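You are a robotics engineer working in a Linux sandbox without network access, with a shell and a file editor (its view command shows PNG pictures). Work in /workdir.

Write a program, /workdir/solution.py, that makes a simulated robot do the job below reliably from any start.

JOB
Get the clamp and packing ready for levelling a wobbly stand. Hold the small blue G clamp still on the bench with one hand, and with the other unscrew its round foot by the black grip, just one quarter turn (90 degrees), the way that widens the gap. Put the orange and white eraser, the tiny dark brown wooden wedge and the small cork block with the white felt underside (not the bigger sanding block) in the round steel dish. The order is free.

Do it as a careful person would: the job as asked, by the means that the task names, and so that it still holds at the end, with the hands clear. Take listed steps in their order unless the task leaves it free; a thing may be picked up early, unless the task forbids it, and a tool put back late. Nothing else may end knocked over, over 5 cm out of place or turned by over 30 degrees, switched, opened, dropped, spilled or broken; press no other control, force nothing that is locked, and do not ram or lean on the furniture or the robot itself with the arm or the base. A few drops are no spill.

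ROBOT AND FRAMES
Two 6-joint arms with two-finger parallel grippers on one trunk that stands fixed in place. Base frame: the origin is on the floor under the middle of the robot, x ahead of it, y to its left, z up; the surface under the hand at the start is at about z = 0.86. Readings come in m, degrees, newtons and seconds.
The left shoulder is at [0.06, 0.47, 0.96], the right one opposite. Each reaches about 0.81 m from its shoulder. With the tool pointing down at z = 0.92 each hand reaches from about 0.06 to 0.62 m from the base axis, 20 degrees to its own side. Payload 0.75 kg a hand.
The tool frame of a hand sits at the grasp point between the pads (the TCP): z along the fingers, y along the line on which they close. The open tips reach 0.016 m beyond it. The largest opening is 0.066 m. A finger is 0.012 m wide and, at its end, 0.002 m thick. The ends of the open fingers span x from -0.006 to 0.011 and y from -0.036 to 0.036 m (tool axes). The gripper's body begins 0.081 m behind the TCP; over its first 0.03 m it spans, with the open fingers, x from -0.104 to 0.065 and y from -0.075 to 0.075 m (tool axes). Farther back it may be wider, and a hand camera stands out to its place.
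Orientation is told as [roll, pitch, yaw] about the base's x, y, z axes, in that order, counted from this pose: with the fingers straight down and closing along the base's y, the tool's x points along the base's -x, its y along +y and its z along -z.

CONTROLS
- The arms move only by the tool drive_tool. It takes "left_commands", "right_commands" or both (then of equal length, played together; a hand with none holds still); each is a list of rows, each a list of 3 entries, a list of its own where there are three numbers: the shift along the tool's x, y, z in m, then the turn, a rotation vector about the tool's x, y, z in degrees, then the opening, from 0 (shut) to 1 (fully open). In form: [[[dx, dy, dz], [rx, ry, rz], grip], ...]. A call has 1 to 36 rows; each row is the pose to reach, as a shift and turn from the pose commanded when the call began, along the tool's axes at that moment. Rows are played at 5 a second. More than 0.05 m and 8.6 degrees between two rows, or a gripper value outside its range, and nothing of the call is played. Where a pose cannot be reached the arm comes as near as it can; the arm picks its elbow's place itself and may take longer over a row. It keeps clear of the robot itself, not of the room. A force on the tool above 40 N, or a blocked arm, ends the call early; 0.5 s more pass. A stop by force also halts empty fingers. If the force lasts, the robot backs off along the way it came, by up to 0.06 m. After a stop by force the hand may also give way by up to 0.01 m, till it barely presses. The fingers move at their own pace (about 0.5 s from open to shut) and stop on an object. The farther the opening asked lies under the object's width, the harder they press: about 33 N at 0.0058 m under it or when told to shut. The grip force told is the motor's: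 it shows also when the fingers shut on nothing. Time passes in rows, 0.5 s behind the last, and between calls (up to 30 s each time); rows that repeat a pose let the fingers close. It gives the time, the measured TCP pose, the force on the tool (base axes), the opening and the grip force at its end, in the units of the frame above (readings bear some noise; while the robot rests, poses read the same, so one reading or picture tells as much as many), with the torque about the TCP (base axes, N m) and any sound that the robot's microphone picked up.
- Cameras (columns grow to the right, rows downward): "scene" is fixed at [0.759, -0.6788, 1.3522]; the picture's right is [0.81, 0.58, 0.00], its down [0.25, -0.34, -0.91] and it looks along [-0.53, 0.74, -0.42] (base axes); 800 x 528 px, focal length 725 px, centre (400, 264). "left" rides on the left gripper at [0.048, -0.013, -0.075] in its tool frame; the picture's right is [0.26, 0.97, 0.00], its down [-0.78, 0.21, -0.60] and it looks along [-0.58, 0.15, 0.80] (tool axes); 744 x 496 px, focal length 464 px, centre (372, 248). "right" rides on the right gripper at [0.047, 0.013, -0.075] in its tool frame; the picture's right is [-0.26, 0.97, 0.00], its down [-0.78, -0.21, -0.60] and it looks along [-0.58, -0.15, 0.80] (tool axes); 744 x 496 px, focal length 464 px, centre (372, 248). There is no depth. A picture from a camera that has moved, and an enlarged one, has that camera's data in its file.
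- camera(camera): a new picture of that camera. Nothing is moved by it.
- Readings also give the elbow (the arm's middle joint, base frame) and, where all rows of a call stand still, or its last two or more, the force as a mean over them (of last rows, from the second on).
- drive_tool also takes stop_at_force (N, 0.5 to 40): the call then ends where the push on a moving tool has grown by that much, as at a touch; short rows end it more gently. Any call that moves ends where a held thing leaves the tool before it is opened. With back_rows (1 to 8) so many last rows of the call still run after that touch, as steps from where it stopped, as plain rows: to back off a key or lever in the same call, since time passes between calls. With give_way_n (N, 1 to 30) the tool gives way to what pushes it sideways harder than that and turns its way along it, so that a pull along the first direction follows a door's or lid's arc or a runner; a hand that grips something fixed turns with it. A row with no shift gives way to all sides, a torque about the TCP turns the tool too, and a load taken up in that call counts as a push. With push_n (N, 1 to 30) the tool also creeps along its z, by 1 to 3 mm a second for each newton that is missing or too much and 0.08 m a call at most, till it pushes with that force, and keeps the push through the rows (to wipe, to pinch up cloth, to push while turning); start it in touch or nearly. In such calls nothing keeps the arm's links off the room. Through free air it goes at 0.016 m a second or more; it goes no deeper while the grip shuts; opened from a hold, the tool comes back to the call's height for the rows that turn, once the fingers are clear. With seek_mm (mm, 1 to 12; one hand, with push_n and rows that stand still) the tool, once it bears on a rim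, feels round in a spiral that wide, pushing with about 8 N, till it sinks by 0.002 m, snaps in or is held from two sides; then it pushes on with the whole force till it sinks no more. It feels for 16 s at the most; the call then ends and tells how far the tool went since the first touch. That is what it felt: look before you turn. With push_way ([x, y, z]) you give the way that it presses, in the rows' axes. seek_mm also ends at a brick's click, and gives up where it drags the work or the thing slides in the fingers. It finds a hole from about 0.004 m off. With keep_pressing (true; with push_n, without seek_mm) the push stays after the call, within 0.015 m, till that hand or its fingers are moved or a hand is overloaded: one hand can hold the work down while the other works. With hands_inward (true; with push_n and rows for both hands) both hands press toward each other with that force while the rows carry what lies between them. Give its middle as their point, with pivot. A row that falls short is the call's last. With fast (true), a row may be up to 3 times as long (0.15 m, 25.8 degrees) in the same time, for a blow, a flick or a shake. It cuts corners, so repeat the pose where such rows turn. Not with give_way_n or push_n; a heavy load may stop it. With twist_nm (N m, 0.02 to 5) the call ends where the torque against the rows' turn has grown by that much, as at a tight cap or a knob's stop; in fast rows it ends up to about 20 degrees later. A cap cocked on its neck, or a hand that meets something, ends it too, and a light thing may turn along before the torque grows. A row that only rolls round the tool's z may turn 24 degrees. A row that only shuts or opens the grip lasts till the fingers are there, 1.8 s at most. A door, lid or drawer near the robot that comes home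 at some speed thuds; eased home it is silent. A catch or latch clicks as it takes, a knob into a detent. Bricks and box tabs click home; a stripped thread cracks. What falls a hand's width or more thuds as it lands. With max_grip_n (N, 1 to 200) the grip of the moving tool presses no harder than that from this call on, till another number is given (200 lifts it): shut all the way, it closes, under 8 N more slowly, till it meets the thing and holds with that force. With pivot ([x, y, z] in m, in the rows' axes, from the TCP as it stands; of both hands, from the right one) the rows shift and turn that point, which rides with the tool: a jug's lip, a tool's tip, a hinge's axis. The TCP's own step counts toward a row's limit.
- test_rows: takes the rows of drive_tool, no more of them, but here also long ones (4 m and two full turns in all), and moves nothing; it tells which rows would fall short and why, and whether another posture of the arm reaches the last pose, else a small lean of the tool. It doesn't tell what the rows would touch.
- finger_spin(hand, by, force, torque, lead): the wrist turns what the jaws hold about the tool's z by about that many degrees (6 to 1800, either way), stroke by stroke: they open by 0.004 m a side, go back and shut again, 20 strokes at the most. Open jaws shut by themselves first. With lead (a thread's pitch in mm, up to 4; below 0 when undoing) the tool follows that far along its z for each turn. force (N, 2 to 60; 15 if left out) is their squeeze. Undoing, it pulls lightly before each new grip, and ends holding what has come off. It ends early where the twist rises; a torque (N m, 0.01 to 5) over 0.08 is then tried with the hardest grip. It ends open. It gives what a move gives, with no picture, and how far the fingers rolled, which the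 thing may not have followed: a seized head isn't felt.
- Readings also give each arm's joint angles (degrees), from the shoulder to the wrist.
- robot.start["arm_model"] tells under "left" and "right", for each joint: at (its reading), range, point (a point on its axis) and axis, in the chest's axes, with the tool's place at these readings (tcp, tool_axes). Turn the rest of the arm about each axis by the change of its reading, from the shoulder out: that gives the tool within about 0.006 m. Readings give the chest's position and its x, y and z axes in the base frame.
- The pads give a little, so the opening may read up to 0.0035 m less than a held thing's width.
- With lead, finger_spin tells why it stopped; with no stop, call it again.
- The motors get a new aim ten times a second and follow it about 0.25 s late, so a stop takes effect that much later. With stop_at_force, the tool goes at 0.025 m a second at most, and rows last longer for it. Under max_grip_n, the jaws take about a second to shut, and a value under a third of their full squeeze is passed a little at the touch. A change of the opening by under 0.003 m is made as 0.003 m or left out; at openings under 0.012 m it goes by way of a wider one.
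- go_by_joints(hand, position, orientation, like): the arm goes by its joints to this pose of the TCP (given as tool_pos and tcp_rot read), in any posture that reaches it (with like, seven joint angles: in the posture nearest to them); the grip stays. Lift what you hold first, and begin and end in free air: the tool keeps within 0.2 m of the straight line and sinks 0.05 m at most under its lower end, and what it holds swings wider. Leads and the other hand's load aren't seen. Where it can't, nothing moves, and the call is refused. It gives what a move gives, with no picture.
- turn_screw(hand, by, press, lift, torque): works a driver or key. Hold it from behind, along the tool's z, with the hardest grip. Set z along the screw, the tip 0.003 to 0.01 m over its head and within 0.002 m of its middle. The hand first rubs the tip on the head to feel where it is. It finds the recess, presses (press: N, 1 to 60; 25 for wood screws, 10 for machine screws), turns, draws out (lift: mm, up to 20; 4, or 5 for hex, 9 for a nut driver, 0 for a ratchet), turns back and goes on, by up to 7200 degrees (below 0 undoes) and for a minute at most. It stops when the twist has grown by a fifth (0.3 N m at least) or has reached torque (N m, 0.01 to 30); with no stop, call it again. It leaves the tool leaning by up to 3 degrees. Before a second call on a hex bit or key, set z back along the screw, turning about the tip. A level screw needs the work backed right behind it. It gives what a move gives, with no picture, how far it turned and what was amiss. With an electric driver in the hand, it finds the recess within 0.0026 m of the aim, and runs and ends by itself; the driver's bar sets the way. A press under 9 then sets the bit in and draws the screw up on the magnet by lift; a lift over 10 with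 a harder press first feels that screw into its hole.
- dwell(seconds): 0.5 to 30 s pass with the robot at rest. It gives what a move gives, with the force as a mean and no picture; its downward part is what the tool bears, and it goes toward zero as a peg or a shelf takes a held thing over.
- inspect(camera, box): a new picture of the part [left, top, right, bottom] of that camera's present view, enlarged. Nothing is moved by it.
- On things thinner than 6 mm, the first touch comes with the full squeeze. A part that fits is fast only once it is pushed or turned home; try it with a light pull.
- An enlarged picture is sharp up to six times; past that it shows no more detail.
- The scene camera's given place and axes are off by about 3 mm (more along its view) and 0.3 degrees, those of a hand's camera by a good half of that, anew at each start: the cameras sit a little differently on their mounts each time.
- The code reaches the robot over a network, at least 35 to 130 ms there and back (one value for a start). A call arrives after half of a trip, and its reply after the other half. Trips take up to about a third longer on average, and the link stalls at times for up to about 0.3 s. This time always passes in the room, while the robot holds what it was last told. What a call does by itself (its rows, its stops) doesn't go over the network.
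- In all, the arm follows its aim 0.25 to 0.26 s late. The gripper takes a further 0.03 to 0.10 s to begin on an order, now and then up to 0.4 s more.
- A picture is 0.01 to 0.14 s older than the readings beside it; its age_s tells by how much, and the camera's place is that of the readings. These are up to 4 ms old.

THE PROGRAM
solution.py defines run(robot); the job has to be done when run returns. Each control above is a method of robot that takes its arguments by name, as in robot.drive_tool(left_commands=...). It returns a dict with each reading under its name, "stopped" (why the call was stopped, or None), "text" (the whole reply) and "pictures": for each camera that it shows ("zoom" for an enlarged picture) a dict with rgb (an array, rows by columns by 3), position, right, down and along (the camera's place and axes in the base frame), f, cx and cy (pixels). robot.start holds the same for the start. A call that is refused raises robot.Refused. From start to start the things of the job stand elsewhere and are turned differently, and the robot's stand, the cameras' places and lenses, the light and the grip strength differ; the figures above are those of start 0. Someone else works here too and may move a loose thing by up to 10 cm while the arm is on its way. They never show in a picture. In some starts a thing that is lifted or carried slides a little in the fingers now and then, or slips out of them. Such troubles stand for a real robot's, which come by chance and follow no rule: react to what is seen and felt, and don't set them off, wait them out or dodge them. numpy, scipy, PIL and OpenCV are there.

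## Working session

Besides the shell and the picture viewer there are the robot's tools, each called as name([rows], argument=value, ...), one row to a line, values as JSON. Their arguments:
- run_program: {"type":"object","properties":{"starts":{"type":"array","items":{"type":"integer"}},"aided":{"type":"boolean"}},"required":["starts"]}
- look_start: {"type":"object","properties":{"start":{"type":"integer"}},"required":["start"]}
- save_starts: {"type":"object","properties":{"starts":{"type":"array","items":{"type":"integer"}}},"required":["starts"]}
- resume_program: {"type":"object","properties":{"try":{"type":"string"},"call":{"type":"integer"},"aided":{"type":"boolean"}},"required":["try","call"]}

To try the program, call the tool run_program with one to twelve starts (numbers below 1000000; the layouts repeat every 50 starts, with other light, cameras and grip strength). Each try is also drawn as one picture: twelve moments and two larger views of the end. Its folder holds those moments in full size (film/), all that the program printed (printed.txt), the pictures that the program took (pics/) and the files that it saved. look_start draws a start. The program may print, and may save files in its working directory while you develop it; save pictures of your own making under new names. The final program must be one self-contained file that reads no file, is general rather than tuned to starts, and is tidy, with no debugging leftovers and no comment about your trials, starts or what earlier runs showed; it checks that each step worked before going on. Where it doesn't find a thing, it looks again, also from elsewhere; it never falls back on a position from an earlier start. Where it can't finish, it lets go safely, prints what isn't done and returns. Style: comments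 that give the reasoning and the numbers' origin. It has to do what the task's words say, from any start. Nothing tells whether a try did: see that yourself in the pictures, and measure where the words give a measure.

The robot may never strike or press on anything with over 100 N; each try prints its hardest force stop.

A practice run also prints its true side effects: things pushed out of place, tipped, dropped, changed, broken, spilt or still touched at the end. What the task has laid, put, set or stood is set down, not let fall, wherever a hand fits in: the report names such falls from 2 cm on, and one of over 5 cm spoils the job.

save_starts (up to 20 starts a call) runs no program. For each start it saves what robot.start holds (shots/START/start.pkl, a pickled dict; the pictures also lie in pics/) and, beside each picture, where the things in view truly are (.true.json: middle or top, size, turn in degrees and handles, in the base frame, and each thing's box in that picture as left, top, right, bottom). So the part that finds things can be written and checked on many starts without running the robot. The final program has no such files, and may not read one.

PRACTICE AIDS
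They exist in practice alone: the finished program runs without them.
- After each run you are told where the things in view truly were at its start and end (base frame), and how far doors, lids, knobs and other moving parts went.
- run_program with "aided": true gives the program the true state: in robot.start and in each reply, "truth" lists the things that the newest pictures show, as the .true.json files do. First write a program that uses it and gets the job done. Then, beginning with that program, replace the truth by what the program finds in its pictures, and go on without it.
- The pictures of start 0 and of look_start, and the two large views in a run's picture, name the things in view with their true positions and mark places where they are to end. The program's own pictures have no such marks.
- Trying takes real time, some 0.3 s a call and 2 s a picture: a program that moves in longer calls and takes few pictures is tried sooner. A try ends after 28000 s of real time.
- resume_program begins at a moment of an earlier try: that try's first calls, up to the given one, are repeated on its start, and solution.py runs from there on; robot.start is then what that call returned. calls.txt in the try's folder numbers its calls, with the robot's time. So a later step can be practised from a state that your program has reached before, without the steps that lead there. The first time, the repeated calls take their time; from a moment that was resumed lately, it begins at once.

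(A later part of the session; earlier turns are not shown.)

```bash
cd /workdir && cat src/60_job.py
```

```text
# -------------------------------------------------------------------------- job
SURE = 0.6                               # merit of a close sighting that can be acted on
CARRY_HEIGHT = BENCH + DISH_HEIGHT + 0.018      # of a carried thing's underside
RELEASE = 0.007                          # how much wider than a thing the fingers open to let go
QUARTER_TURN, STROKE = 90.0, 22.5        # the hand can't roll far so near the bench
SWERVES = (0, 25, -25)                   # after a miss the camera looks from another side
TRIES = 6                                # for each step of the job


def corrected(view, sighting):
    """Put a hand's view where a sighting says that it truly is."""
    tool = view.pivot @ sighting.error
    view.camera, view.pivot = tool @ inv(view.pivot) @ view.camera, tool


def as_seen(view, sighting):
    """A sighted thing's pose if the camera is right, so that all the error is the thing's."""
    return view.pivot @ inv(view.pivot @ sighting.error) @ sighting.pose


def station(tool, index=0):
    return tool @ pose(STATIONS[index] * BACK)


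class Job:
    def __init__(self, robot):
        self.robot, self.woods = robot, []
        self.arms = self.left, self.right = Arm(robot, "left"), Arm(robot, "right")
        self.clamp, self.dish = Thing(CLAMP), Thing(DISH)
        # The low things go in first: the fingers that bring the block can then pass over them.
        self.packing = [Thing(ERASER), Thing(WEDGE), Thing(BLOCK)]
        self.busy = self.left            # the arm that is out over the bench
        self.tries = collections.Counter()
        self.misses = 0                  # looks that failed
        self.way_back = None             # the hand's pose and error where its load was taken up
        self.first_angle, self.angle = None, 0.0         # of the grip about the screw
        self.turned = False

    def other(self, arm):
        return self.right if arm is self.left else self.left

    def nearer(self, thing):
        return min(self.arms, key=lambda arm: arm.distance(thing.middle))

    def obstacles(self, *but):
        return [thing for thing in [self.clamp, self.dish] + self.packing
                if thing.pose is not None and not thing.packed and thing not in but]

    def in_dish(self, spot):
        return self.dish.pose is not None and norm((spot - self.dish.middle)[:2]) < MOUTH_RADIUS

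    def note(self, *a, **k):
        pass

    # ---- looking
    def scene_view(self):
        picture = self.robot.camera(camera="scene")["pictures"]["scene"]
        return View(picture, self.woods, [arm.covers() for arm in self.arms])

    def hand_view(self, arm):
        return arm.view([self.other(arm).covers()])

    def search_bench(self, view, thing, reach=np.inf):
        """Sightings within this reach of the camera. The dish's mirror images are left out."""
        return search(view, thing.shape, BENCH,
                      lambda spot: (norm(spot - view.camera[:3, 3]) < reach
                                    and (thing is self.dish or not self.in_dish(spot))))

    def locate(self, view, thing, known=False):
        """A sighting near the camera: where the thing was or, failing that, elsewhere. One that
        is known to be there needs less proof: it may be half out of the picture, or in glare."""
        sighting = sight(view, thing.shape.parts, thing.pose)
        good = merit(sighting) > SURE or known and sighting.quality > 0.4 and sighting.visible > 0.1
        if sighting.quality < 0.75 or not good:
            found = self.search_bench(view, thing, 0.4)
            if found and merit(found[0]) > max(SURE, merit(sighting) + 0.05):
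                sighting, good = found[0], True
        if thing is self.dish:           # it is round: its heading tells nothing
            sighting = sighting._replace(pose=pose(sighting.pose[:3, 3]))
        return sighting if good else None

    def hover(self, arm, point, distance=0.24):
        """Bring the hand's camera over a point, as steeply as the reach allows. The point then
        shows 7 degrees above the picture's middle, clear of the fingers."""
        axes = hand_axes(arm.heading(point) + SWERVES[self.misses % 3], 0, np.arange(-10, 46, 5.0))
        ahead = apply(arm.mount, distance * np.array([[0, -0.125, 1]]))[0]
        tools = shifted(axes, point - axes[:, :3, :3] @ ahead)
        tools[:, 2, 3] = np.maximum(tools[:, 2, 3], TRAVEL_HEIGHT)
        slack = arm.chain.slack(tools)
        if slack.max() < 0:
            return False
        self.other(arm).park()
        arm.rise()
        self.busy, arm.error, arm.opening = arm, np.eye(4), OPEN
        arm.swing(tools[np.argmax(slack >= min(8, slack.max()))])
        return True

    def look_over(self, arm, thing):
        """Look at a thing from above, and note its neighbours in the same picture. Returns the
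        view, or None if the thing isn't there."""
        for _ in range(3):
            aimed = thing.middle
            if not self.hover(arm, aimed):
                return None
            view = self.hand_view(arm)
            sighting = self.locate(view, thing)
            if sighting is None:
                return None
            thing.pose = sighting.pose
            if norm(thing.middle - aimed) < 0.04:
                break
        arm.error = sighting.error
        corrected(view, sighting)
        for neighbour in self.obstacles(thing):
            if norm(neighbour.middle - thing.middle) < 0.2:
                seen = sight(view, neighbour.shape.parts, neighbour.pose, view.spread / 4)
                if merit(seen) > SURE:
                    neighbour.pose = pose(seen.pose[:3, 3]) if neighbour is self.dish else seen.pose
        return view

    def glimpses(self, thing):
        """Poses worth a close look: from the scene camera, then from above the whole bench."""
        for arm in self.arms:
            arm.park()
        yield from (s.pose for s in self.search_bench(self.scene_view(), thing) if merit(s) > 0.3)
        for y, x in itertools.product((0.28, 0.0, -0.28), (0.55, 0.33)):
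            arm = self.left if y >= 0 else self.right
            if self.hover(arm, np.array([x, y, BENCH]), 0.36):
                found = self.search_bench(self.hand_view(arm), thing)
                yield from (s.pose for s in found if merit(s) > 0.5)

    def find(self, thing, arm=None):
        """Get a close view of a thing, where it was last seen or wherever it is now. Without
        an arm given, the nearer one looks. Returns the view."""
        known, tried = [] if thing.pose is None else [thing.pose], []
        for where in itertools.chain(known, self.glimpses(thing)):
            if sum(apart(where, there)[0] < 0.03 for there in tried) < 2:
                tried.append(where)
                thing.pose = where
                view = self.look_over(arm or self.nearer(thing), thing)
                if view is not None:
                    thing.due = False
                    return view
                self.misses += 1
        thing.pose, thing.due = None, True
        raise Trouble(f"the {thing.name} is nowhere to be seen")

    def align(self, arm, thing, again=False):
        """Correct the hand's error by a look at a thing. Returns the view. `again`: a look
        from close by has told most of the error already, and will do if this one is unclear."""
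        view = self.hand_view(arm)
        view.spread *= 0.4 if again else 1.0
        sighting = self.locate(view, thing, known=True)
        if sighting is None:
            if again and sight(view, thing.shape.parts, thing.pose).quality > 0.15:
                return view
            raise Trouble(f"the {thing.name} is out of sight")
        shift, angle = apart(sighting.pose, thing.pose)
        if shift > 0.02 or angle > 10:   # more than the hand's error can explain
            thing.pose = sighting.pose
            raise Trouble(f"the {thing.name} has moved")
        # The rest is put down to the hand, so that the thing keeps its place among the others.
        change = thing.pose @ inv(as_seen(view, sighting))
        arm.error = inv(arm.reading) @ change @ arm.tool
        view.camera, view.pivot = change @ view.camera, change @ view.pivot
        return view

    # ---- taking and letting go
    def approach(self, arm, thing, tool, opening):
        """Come in to a grasp, looking again on the way."""
        arm.swing(station(tool))
        self.align(arm, thing)
        arm.grip(opening)
        arm.straight(station(tool, 1))
        self.align(arm, thing, again=True)
        arm.settle(station(tool, 1), 0.003)
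        arm.straight(tool, 0.008, learn=False)
        arm.settle(tool)

    def withdraw(self, arm):
        """Let go, and leave by the way of the approach."""
        if arm.opening == 0:
            arm.grip(arm.gap + 0.002 + RELEASE)          # the pads give by 2 mm
        arm.straight(station(arm.tool))

    def recover(self):
        """After trouble: put a load back where it came from, and get both hands clear."""
        if self.way_back is not None and self.busy.holds():
            arm, (tool, error) = self.busy, self.way_back
            above = arm.raised(tool, tool[2, 3] + CARRY_HEIGHT - BENCH)
            arm.rise(above[2, 3] + 0.01)
            arm.error = error
            arm.swing(above, 0.02)
            arm.straight(tool, 0.008, learn=False)
        self.way_back = None
        for arm in (self.right, self.left):
            if arm.tool[2, 3] < BENCH + DISH_HEIGHT:
                if not self.in_dish(arm.tool[:3, 3]):
                    self.withdraw(arm)
                elif arm.opening == 0:
                    arm.grip(arm.gap + RELEASE)
            arm.rise()

    # ---- packing
    def contents(self, view):
        """For each thing the merit of its best sighting in the dish, and its pose by that."""
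        mouth = view.hull(DISH.parts[0], inv(view.camera) @ self.dish.pose).astype(np.int32)
        view.covered |= cv2.fillConvexPoly(np.ones_like(view.covered), mouth, 0)
        view.spread /= 2                 # the dish has told where the camera is
        for thing in reversed(self.packing):             # the tall block may hide the others
            found = [(merit(s), s) for s in search(view, thing.shape, FLOOR, self.in_dish)]
            if thing.pose is not None and self.in_dish(thing.middle):
                stayed = sight(view, thing.shape.parts, thing.pose)
                found.append((1.2 * merit(stayed), stayed))      # the likelier of two alike
            score, best = max(found, key=lambda f: f[0], default=(0.0, None))
            where = None if best is None else as_seen(view, best)
            self.note("in dish", thing.name, merit=score, due=thing.due, at=where)
            if score > 0.4:
                view.cover(thing.shape.parts, where, 2)
            yield thing, score, where

    def check_dish(self):
        """Look into the dish and note what lies in it."""
        for thing, score, where in self.contents(self.find(self.dish, self.busy)):
            # What is due there may be half hidden or leaning; anything else needs good proof.
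            thing.packed = score > (0.25 if thing.due else 0.7)
            if thing.packed:
                thing.pose, thing.due = where, True
            elif thing.pose is not None and self.in_dish(thing.middle):
                thing.pose = None

    def dish_in_scene(self):
        """Where the scene camera has the dish; None if the hand hides it."""
        view = self.scene_view()
        found = [sight(view, DISH.parts, self.dish.pose)]
        if merit(found[0]) < SURE:
            found += self.search_bench(view, self.dish)
        best = max(found, key=merit)
        self.note("scene dish", merit=merit(best), visible=best.visible, at=best.pose)
        return best.pose[:3, 3] if merit(best) > 0.5 else None

    def in_hand(self, arm, thing, held):
        """The pose of a thing in the hand, where it may have slid from `held`."""
        view = self.hand_view(arm)
        if not arm.holds():
            raise Trouble(f"the {thing.name} has slipped out")
        # Between the pads it can only shift along the tool's x and z and turn about its y.
        sighting = sight(view, thing.shape.parts, arm.tool @ held,
                         (0.005, 0.0015, 0.004, 0.04, 0.2, 0.05), [1e-4] * 3)
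        seen = inv(arm.tool) @ as_seen(view, sighting)
        self.note("in hand", thing.name, merit=merit(sighting), visible=sighting.visible, change=np.round(apart(seen, held)[0]*1000,1), angle=apart(seen, held)[1])
        return seen if merit(sighting) > SURE else held

    def later_places(self, thing):
        """The ways to set down the other things that are still to come."""
        turns = []
        for later in self.obstacles(thing, self.clamp, self.dish):
            arm = self.nearer(later)
            grasp = plan_pick(arm, later, needed_lean(arm, self.dish.middle), [])
            if grasp.tool is not None:
                turns.append(self.places(arm, later, pinched(later, grasp.tool), grasp.width))
        return [places for places in turns if len(places.costs)]

    def places(self, arm, thing, held, width):
        beside = self.obstacles(self.dish, *self.packing)
        return places_in_dish(arm, thing.shape, held, width + RELEASE, self.dish, beside)

    def plan_place(self, arm, thing, held, width, later, near=None):
        """The hand's pose for setting a thing down, with room left for the later ones. If it
        costs little, the pose is like `near`, for which the hand's error is known."""
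        places = self.places(arm, thing, held, width)
        if not len(places.costs):
            raise Trouble(f"the dish is out of the {arm.name} arm's reach")
        if near is not None:
            places.costs[:] += [np.dot(apart(tool, near), (5, 0.01)) for tool in places.tools]
        (best, *_), cost = plan_packing([places] + later, [t for t in self.packing if t.packed])
        self.note("place", thing.name, cost=cost, lying=places.lying[best], dish=self.dish.pose)
        return places.tools[best]

    def pick(self, arm, thing, grasp):
        """Take a thing up to the carrying height. Returns its pose in the hand."""
        self.approach(arm, thing, grasp.tool, grasp.opening)
        arm.grip(0)
        # A wedge on its side is pinched where it is thinner than its full height.
        if not 0.35 * grasp.width < arm.gap < grasp.width + 0.004:
            raise Trouble(f"the fingers didn't shut squarely on the {thing.name}")
        self.way_back, held = (arm.tool, arm.error), pinched(thing, arm.tool)
        arm.straight(self.over(arm, thing, held, arm.tool))
        return self.in_hand(arm, thing, held)

    def over(self, arm, thing, held, tool):
        """The pose straight above `tool` in which the held thing clears the dish's rim."""
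        lowest = apply(tool @ held, thing.shape.corners)[:, 2].min()
        return arm.raised(tool, tool[2, 3] + CARRY_HEIGHT - lowest)

    def pack(self, thing):
        self.find(thing)
        arm, error_at_thing = self.busy, self.busy.error
        grasp = plan_pick(arm, thing, needed_lean(arm, self.dish.middle), self.obstacles(thing))
        if grasp.tool is None:
            raise Trouble(f"the {thing.name} is out of reach")
        # A load hides the dish from the hand's camera. So the empty hand first measures its error
        # over the dish, and the scene camera tells whether the dish is moved after that.
        later = self.later_places(thing)
        tool = self.plan_place(arm, thing, pinched(thing, grasp.tool), grasp.width, later)
        arm.swing(arm.raised(station(tool), TRAVEL_HEIGHT - 0.01))
        for inside, score, where in self.contents(self.align(arm, self.dish)):
            if inside.packed and score > SURE:
                inside.pose = where
        error_at_dish, before = arm.error, self.dish_in_scene()

        arm.error = error_at_thing
        held = self.pick(arm, thing, grasp)
        arm.rise(self.over(arm, thing, held, arm.tool)[2, 3] + 0.005)
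        arm.error = error_at_dish
        arm.swing(self.over(arm, thing, held, tool), 0.02)
        now = self.dish_in_scene()
        if before is not None and now is not None and norm(now - before) > 0.008:
            raise Trouble("the dish has moved")
        held = self.in_hand(arm, thing, held)
        tool = self.plan_place(arm, thing, held, grasp.width, later, tool)
        above = self.over(arm, thing, held, tool)
        arm.swing(above, 0.01)
        arm.straight(shifted(tool, -0.002 * UP), 0.008, learn=False)     # 2 mm on, so it touches
        # If room is short, it may in the end lie on another thing (20 mm), but not on the rim (28).
        if arm.tool[2, 3] - tool[2, 3] > (0.010 if self.tries[thing] < 3 else 0.023):
            raise Trouble(f"the {thing.name} has met something on its way down")
        self.note("down", thing.name, at=arm.tool @ held)
        arm.grip(grasp.width + RELEASE)
        self.way_back, thing.due, thing.pose = None, True, laid_down(thing.shape, tool @ held)
        arm.straight(above)

    # ---- the screw
    def hold_clamp(self):
        """Hold the clamp with the left hand. Returns the first stroke for the right."""
        arm, clamp = self.left, self.clamp
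        self.find(clamp, arm)
        others = self.obstacles(clamp)
        strokes = [plan_stroke(self.right, clamp, angle, STROKE, others) for angle in (0, STROKE)]
        grasp = plan_hold(arm, clamp, others + [Thing(HAND, at) for s in strokes for at in s.sweep])
        if grasp.tool is None or not all(np.isfinite(s.cost) for s in strokes):
            raise Trouble("the clamp is out of reach")
        self.approach(arm, clamp, grasp.tool, grasp.opening)
        arm.grip(0)
        if abs(arm.gap - grasp.width) > 0.005:
            raise Trouble("the fingers didn't shut squarely on the clamp")
        arm.follow([shifted(arm.tool, -0.002 * UP)], learn=False)        # bear lightly on it
        return strokes[0]

    def read_grip(self):
        """Correct the grip's angle, as it was reckoned from the strokes, by a look at it."""
        angle = grip_angle(self.align(self.right, self.clamp), self.clamp.pose, self.angle)
        self.note("grip", expected=self.angle, angle=angle)
        if angle is not None:
            self.angle = angle

    def unscrew(self):
        """Turn the grip in strokes, like a person with finger and thumb."""
        arm, clamp = self.right, self.clamp
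        stroke = self.hold_clamp()
        others = self.obstacles(clamp) + [Thing(HAND, self.left.tool)]
        arm.opening = OPEN
        arm.swing(arm.raised(station(stroke.sweep[0]), TRAVEL_HEIGHT + 0.03))
        arm.straight(station(stroke.sweep[0]))
        self.read_grip()
        if self.first_angle is None:
            self.first_angle = self.angle
        for _ in range(10):
            left = self.first_angle + QUARTER_TURN - self.angle
            if abs(left) < 3:
                self.turned = True
                break
            by = left / np.ceil(abs(left) / (STROKE + 3))
            stroke = plan_stroke(arm, clamp, self.angle, by, others)
            self.note("stroke", by=by, roll=stroke.roll, lean=stroke.lean, cost=stroke.cost)
            self.approach(arm, clamp, stroke.sweep[0], GRIP_WIDTH + 0.011)
            arm.grip(0)
            if abs(arm.gap - GRIP_WIDTH) > 0.004:
                raise Trouble("the fingers didn't shut squarely on the grip")
            self.angle += by / 2         # the best guess, should the stroke be cut short
            arm.follow(on_grip(clamp, stroke.roll + np.linspace(0, by, 9)[1:], stroke.lean), False)
            self.angle += by / 2
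            self.withdraw(arm)
            arm.grip(OPEN)
            self.read_grip()
        arm.park()
        self.withdraw(self.left)

    # ---- the whole
    def attempt(self, step, *things):
        """Do a step. After trouble, get the hands clear and return False."""
        steps = [lambda: step(*things)] + [self.recover] * 3
        for count, action in enumerate(steps):
            try:
                action()
                return count == 0
            except (Trouble, self.robot.Refused) as trouble:
                print(trouble)
        return False

    def run(self):
        view = View(self.robot.start["pictures"]["scene"], self.woods,
                    [arm.covers() for arm in self.arms])
        for thing in [self.dish, self.clamp] + self.packing:
            found = self.search_bench(view, thing)
            thing.pose = found[0].pose if found and merit(found[0]) > 0.3 else None
        tries = self.tries
        while True:
            while tries[self.dish] < TRIES and not self.attempt(self.check_dish):
                tries[self.dish] += 1
            todo = [thing for thing in self.packing if not thing.packed]
            todo += [] if self.turned else [self.clamp]
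            left = [thing for thing in todo if tries[thing] < TRIES
                    and (thing is self.clamp or tries[self.dish] < TRIES)]
            if not left:
                break
            # A step that has failed three times waits: another one may clear its way.
            thing = min(left, key=lambda t: tries[t] // 3)
            tries[thing] += 1
            if thing is self.clamp:
                self.attempt(self.unscrew)
            else:
                self.attempt(self.pack, thing)
        for arm in self.arms:
            self.attempt(arm.park)
        for thing in todo:
            print("Not done:", "the quarter turn" if thing is self.clamp
                  else f"the {thing.name} isn't seen in the dish")


def run(robot):
    Job(robot).run()
```

```bash
cd /workdir && cat dev/hook.py dev/rl.py dev/tr.py dev/ed.py dev/build.py; ls runs | tail -20; nproc
```

```text
# ---- development hooks
import pickle,time,traceback,os
LOG=[];TRUTH={}
class Spy:
    def __init__(s,robot): s.r=robot;s.start=robot.start;s.Refused=robot.Refused;s.n=0;s.t=0
    def __getattr__(s,name):
        def call(**k):
            s.n+=1
            try: r=getattr(s.r,name)(**k)
            except s.Refused as e: LOG.append(('refused',s.n,name,str(e)));raise
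            s.t=r.get('time',s.t)
            for t in r.get('truth') or []: TRUTH[t['name']]=t
            if name=='camera':
                p=dict(r['pictures'][k['camera']]);p['rgb']=cv2.imencode('.jpg',p['rgb'][...,::-1],[1,97,cv2.IMWRITE_JPEG_SAMPLING_FACTOR,cv2.IMWRITE_JPEG_SAMPLING_FACTOR_444])[1]
                LOG.append(('pic',s.n,k['camera'],p,r.get('truth'),[f.name for f in traceback.extract_stack()[-6:-1]]))
            else: LOG.append(('call',s.n,name,k,{a:b for a,b in r.items() if a not in('pictures','truth') and (a!='text' or r['stopped'])}))
            return r
        return call
def _wrap(owner,name,what):
    f=getattr(owner,name) if owner else globals()[name]
    def g(*a,**k):
        r=f(*a,**k);LOG.append((name,SPY.n,what(r,*a,**k)));return r
    setattr(owner,name,g) if owner else globals().__setitem__(name,g)
_sight=sight
def _sg(r,view,parts,guess,leeway=None,freedom=None):
    return dict(mat=parts[0].material,guess=guess,s=tuple(r),camera=view.camera,pivot=view.pivot,by=traceback.extract_stack()[-3].name)
_wrap(None,'sight',_sg)
_wrap(Arm,'follow',lambda r,a,tools,learn=True:dict(arm=a.name,target=np.asarray(tools)[-1],tool=a.tool,reading=a.reading,error=a.error,learned=a.learned.copy(),way=a.way,n=len(tools),by=[f.name for f in traceback.extract_stack()[-5:-2]]))
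_wrap(None,'plan_pick',lambda r,a,t,l,o:dict(thing=t.name,pose=t.pose,g=tuple(r),real=bool(o)))
_wrap(None,'plan_hold',lambda r,a,t,o:dict(thing=t.name,pose=t.pose,g=tuple(r),real=True))
_wrap(None,'grip_angle',lambda r,v,c,e:dict(angle=r,expected=e,truth=TRUTH.get('small G clamp screw',{}).get('now'),clamp=c,camera=v.camera))
Job.note=lambda s,*a,**k:LOG.append(('note',SPY.n,a,k))
_print=print
def print(*a):
    LOG.append(('print',SPY.n,' '.join(map(str,a))));_print(SPY.n,*a)
_run=run
def run(robot):
    global SPY
    SPY=Spy(robot);st=dict(robot.start);LOG.clear();TRUTH.clear();LOG.append(('start',0,st));t0=time.time()
    for t in st.get('truth') or []: TRUTH[t['name']]=t
    try: _run(SPY)
    except Exception: print('CRASH',traceback.format_exc()[-900:])
    finally: pickle.dump(LOG,open('log.pkl','wb'));_print('calls',SPY.n,'sim %.0f real %.0f'%(SPY.t,time.time()-t0))
from data import *
def load(run): return pickle.load(open(glob.glob(f'/workdir/runs/{run}*/log.pkl')[-1] if not run.endswith('pkl') else run,'rb'))
def pic(e):
    p=dict(e[3]);p['rgb']=cv2.imdecode(p['rgb'],1)[...,::-1];return p
MAT={s.material:s for s in SH.values()}
def pics(L,a=0,b=1e9,only=None,scale=0.6,cols=4,out='/workdir/v/a.jpg'):
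    ims=[];labs=[]
    for e in L:
        if e[0]=='pic' and a<=e[1]<=b and (only is None or only(e)):
            p=pic(e);im=bgr(p);v=View.__new__(View);v.f=p['f'];v.centre=np.array([p['cx'],p['cy']])-.5;best={}
            for s in L:
                if s[0]=='sight' and s[1]==e[1]:
                    S=Sighting(*s[2]['s']);k=(s[2]['mat'],s[2]['by']=='in_hand')
                    if k not in best or merit(S)>merit(best[k][0]): best[k]=(S,s[2])
            lab=f'{e[1]} {e[2][0]} '
            for k,(S,d) in best.items():
                if merit(S)>0.25:
                    draw(im,v,MAT[k[0]].parts,inv(d['camera'])@d['pivot']@inv(S.error)@inv(d['pivot'])@S.pose,(0,255,0) if merit(S)>0.6 else (0,0,255));lab+='%s%.2f '%(k[0][:2],merit(S))
            ims.append(im);labs.append(lab)
    mont(ims,out,cols,scale,labs)
def story(L,a=0,b=1e9,moves=True):
    for e in L:
        if not a<=e[1]<=b: continue
        if e[0]=='follow' and moves:
            d=e[2];print(e[1],d['arm'][0],'/'.join(d['by'][-2:]),d['n'],'to',(d['target'][:3,3]*1000).round(0),'err',((d['tool']-d['target'])[:3,3]*1000).round(1),'%.1f'%apart(d['tool'],d['target'])[1])
        if e[0]=='call':
            r=e[4];h='left' if 'left_commands' in e[3] or e[3].get('hand')=='left' else 'right';rows=e[3].get(h+'_commands')
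            if r['stopped']: print(e[1],'STOP',r['text'][:700])
            if rows and len(rows)==3 and norm(rows[-1][0])<1e-6: print(e[1],h[0],'grip %.1f -> %.1f'%(rows[0][2]*66,r[h+'_finger_gap']*1000),'F',r[h+'_grasp_force'],r[h+'_wrist_force'])
        if e[0]=='note': print(e[1],*e[2],{k:(round(float(v),2) if np.ndim(v)==0 and v is not None else v if v is None else (v[:3,3]*1000).round().tolist()) for k,v in e[3].items()})
        if e[0] in('print','refused'): print(e[1],*e[2:])
        if e[0]=='grip_angle': print(e[1],'angle',e[2]['angle'],'truth',e[2]['truth'])
if __name__=='__main__':
    L=load(sys.argv[1]);a,b=map(int,sys.argv[2:4]) if len(sys.argv)>2 else (0,1e9)
    story(L,a,b);pics(L,a,b)
from rl import *
# the last picture before each trouble
ims=[]
for d in sorted(glob.glob(f'runs/{sys.argv[1]}_*')):
    L=load(d[5:]+'/../'+d[5:]) if 0 else pickle.load(open(d+'/log.pkl','rb'));last=None
    for e in L:
        if e[0]=='pic': last=e
        if e[0]=='print' and 'moved' not in e[2].replace('dish has moved','') and 'Not done' not in e[2]:
            pics(L,last[1],last[1],scale=0.6,cols=1,out='v/b.png');im=cv2.imread('v/b.png');cv2.putText(im,d[14:]+' '+e[2][4:40],(4,34),0,0.55,(255,255,0),2);ims.append(im)
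mont(ims,'v/a.jpg',4,1.0,['']*len(ims))
def sub(f,a,b):
    f='/workdir/src/'+{'s':'20_shapes.py','v':'30_vision.py','f':'35_search.py','a':'40_arm.py','p':'50_plan.py','j':'60_job.py','k':'10_kin.py','h':'00_head.py'}[f]
    s=open(f).read();assert s.count(a)==1,(f,s.count(a),a);open(f,'w').write(s.replace(a,b))
import glob,sys,json,os
def colours():
    C=json.load(open('/workdir/dev/colours.json'))
    s='''# Each material is a few clusters, measured on pictures of it in many lights. A row: weight;
# mean and spread of the three numbers; slopes of yellowness and brightness against warmth.
COLOURS = {
'''
    for k,rows in C.items():
        head=f'    "{k}": ['
        s+=head+(',\n'+' '*len(head)).join('('+', '.join('%g'%v for v in r)+')' for r in rows)+'],\n'
    return s+'}\nANY_COLOUR = 3.0                         # likelihood of all other materials together'
def text(files):
    return ''.join(open(f).read() for f in files).replace('#COLOURS',colours())
if __name__=='__main__':
    fs=sorted(glob.glob('/workdir/src/*.py'))
    open('/workdir/dev/lib.py','w').write(text(fs))
    if len(sys.argv)>1:
        open('/workdir/solution.py','w').write(text(fs+[a for a in sys.argv[1:] if a!='final']))
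007_start8
008_start15
008_start19
008_start23
008_start5
008_start58
008_start69
009_start0
009_start19
009_start8
010_start1
010_start13
010_start15
010_start18
010_start2
010_start20
010_start21
010_start28
010_start3
010_start5
2
```

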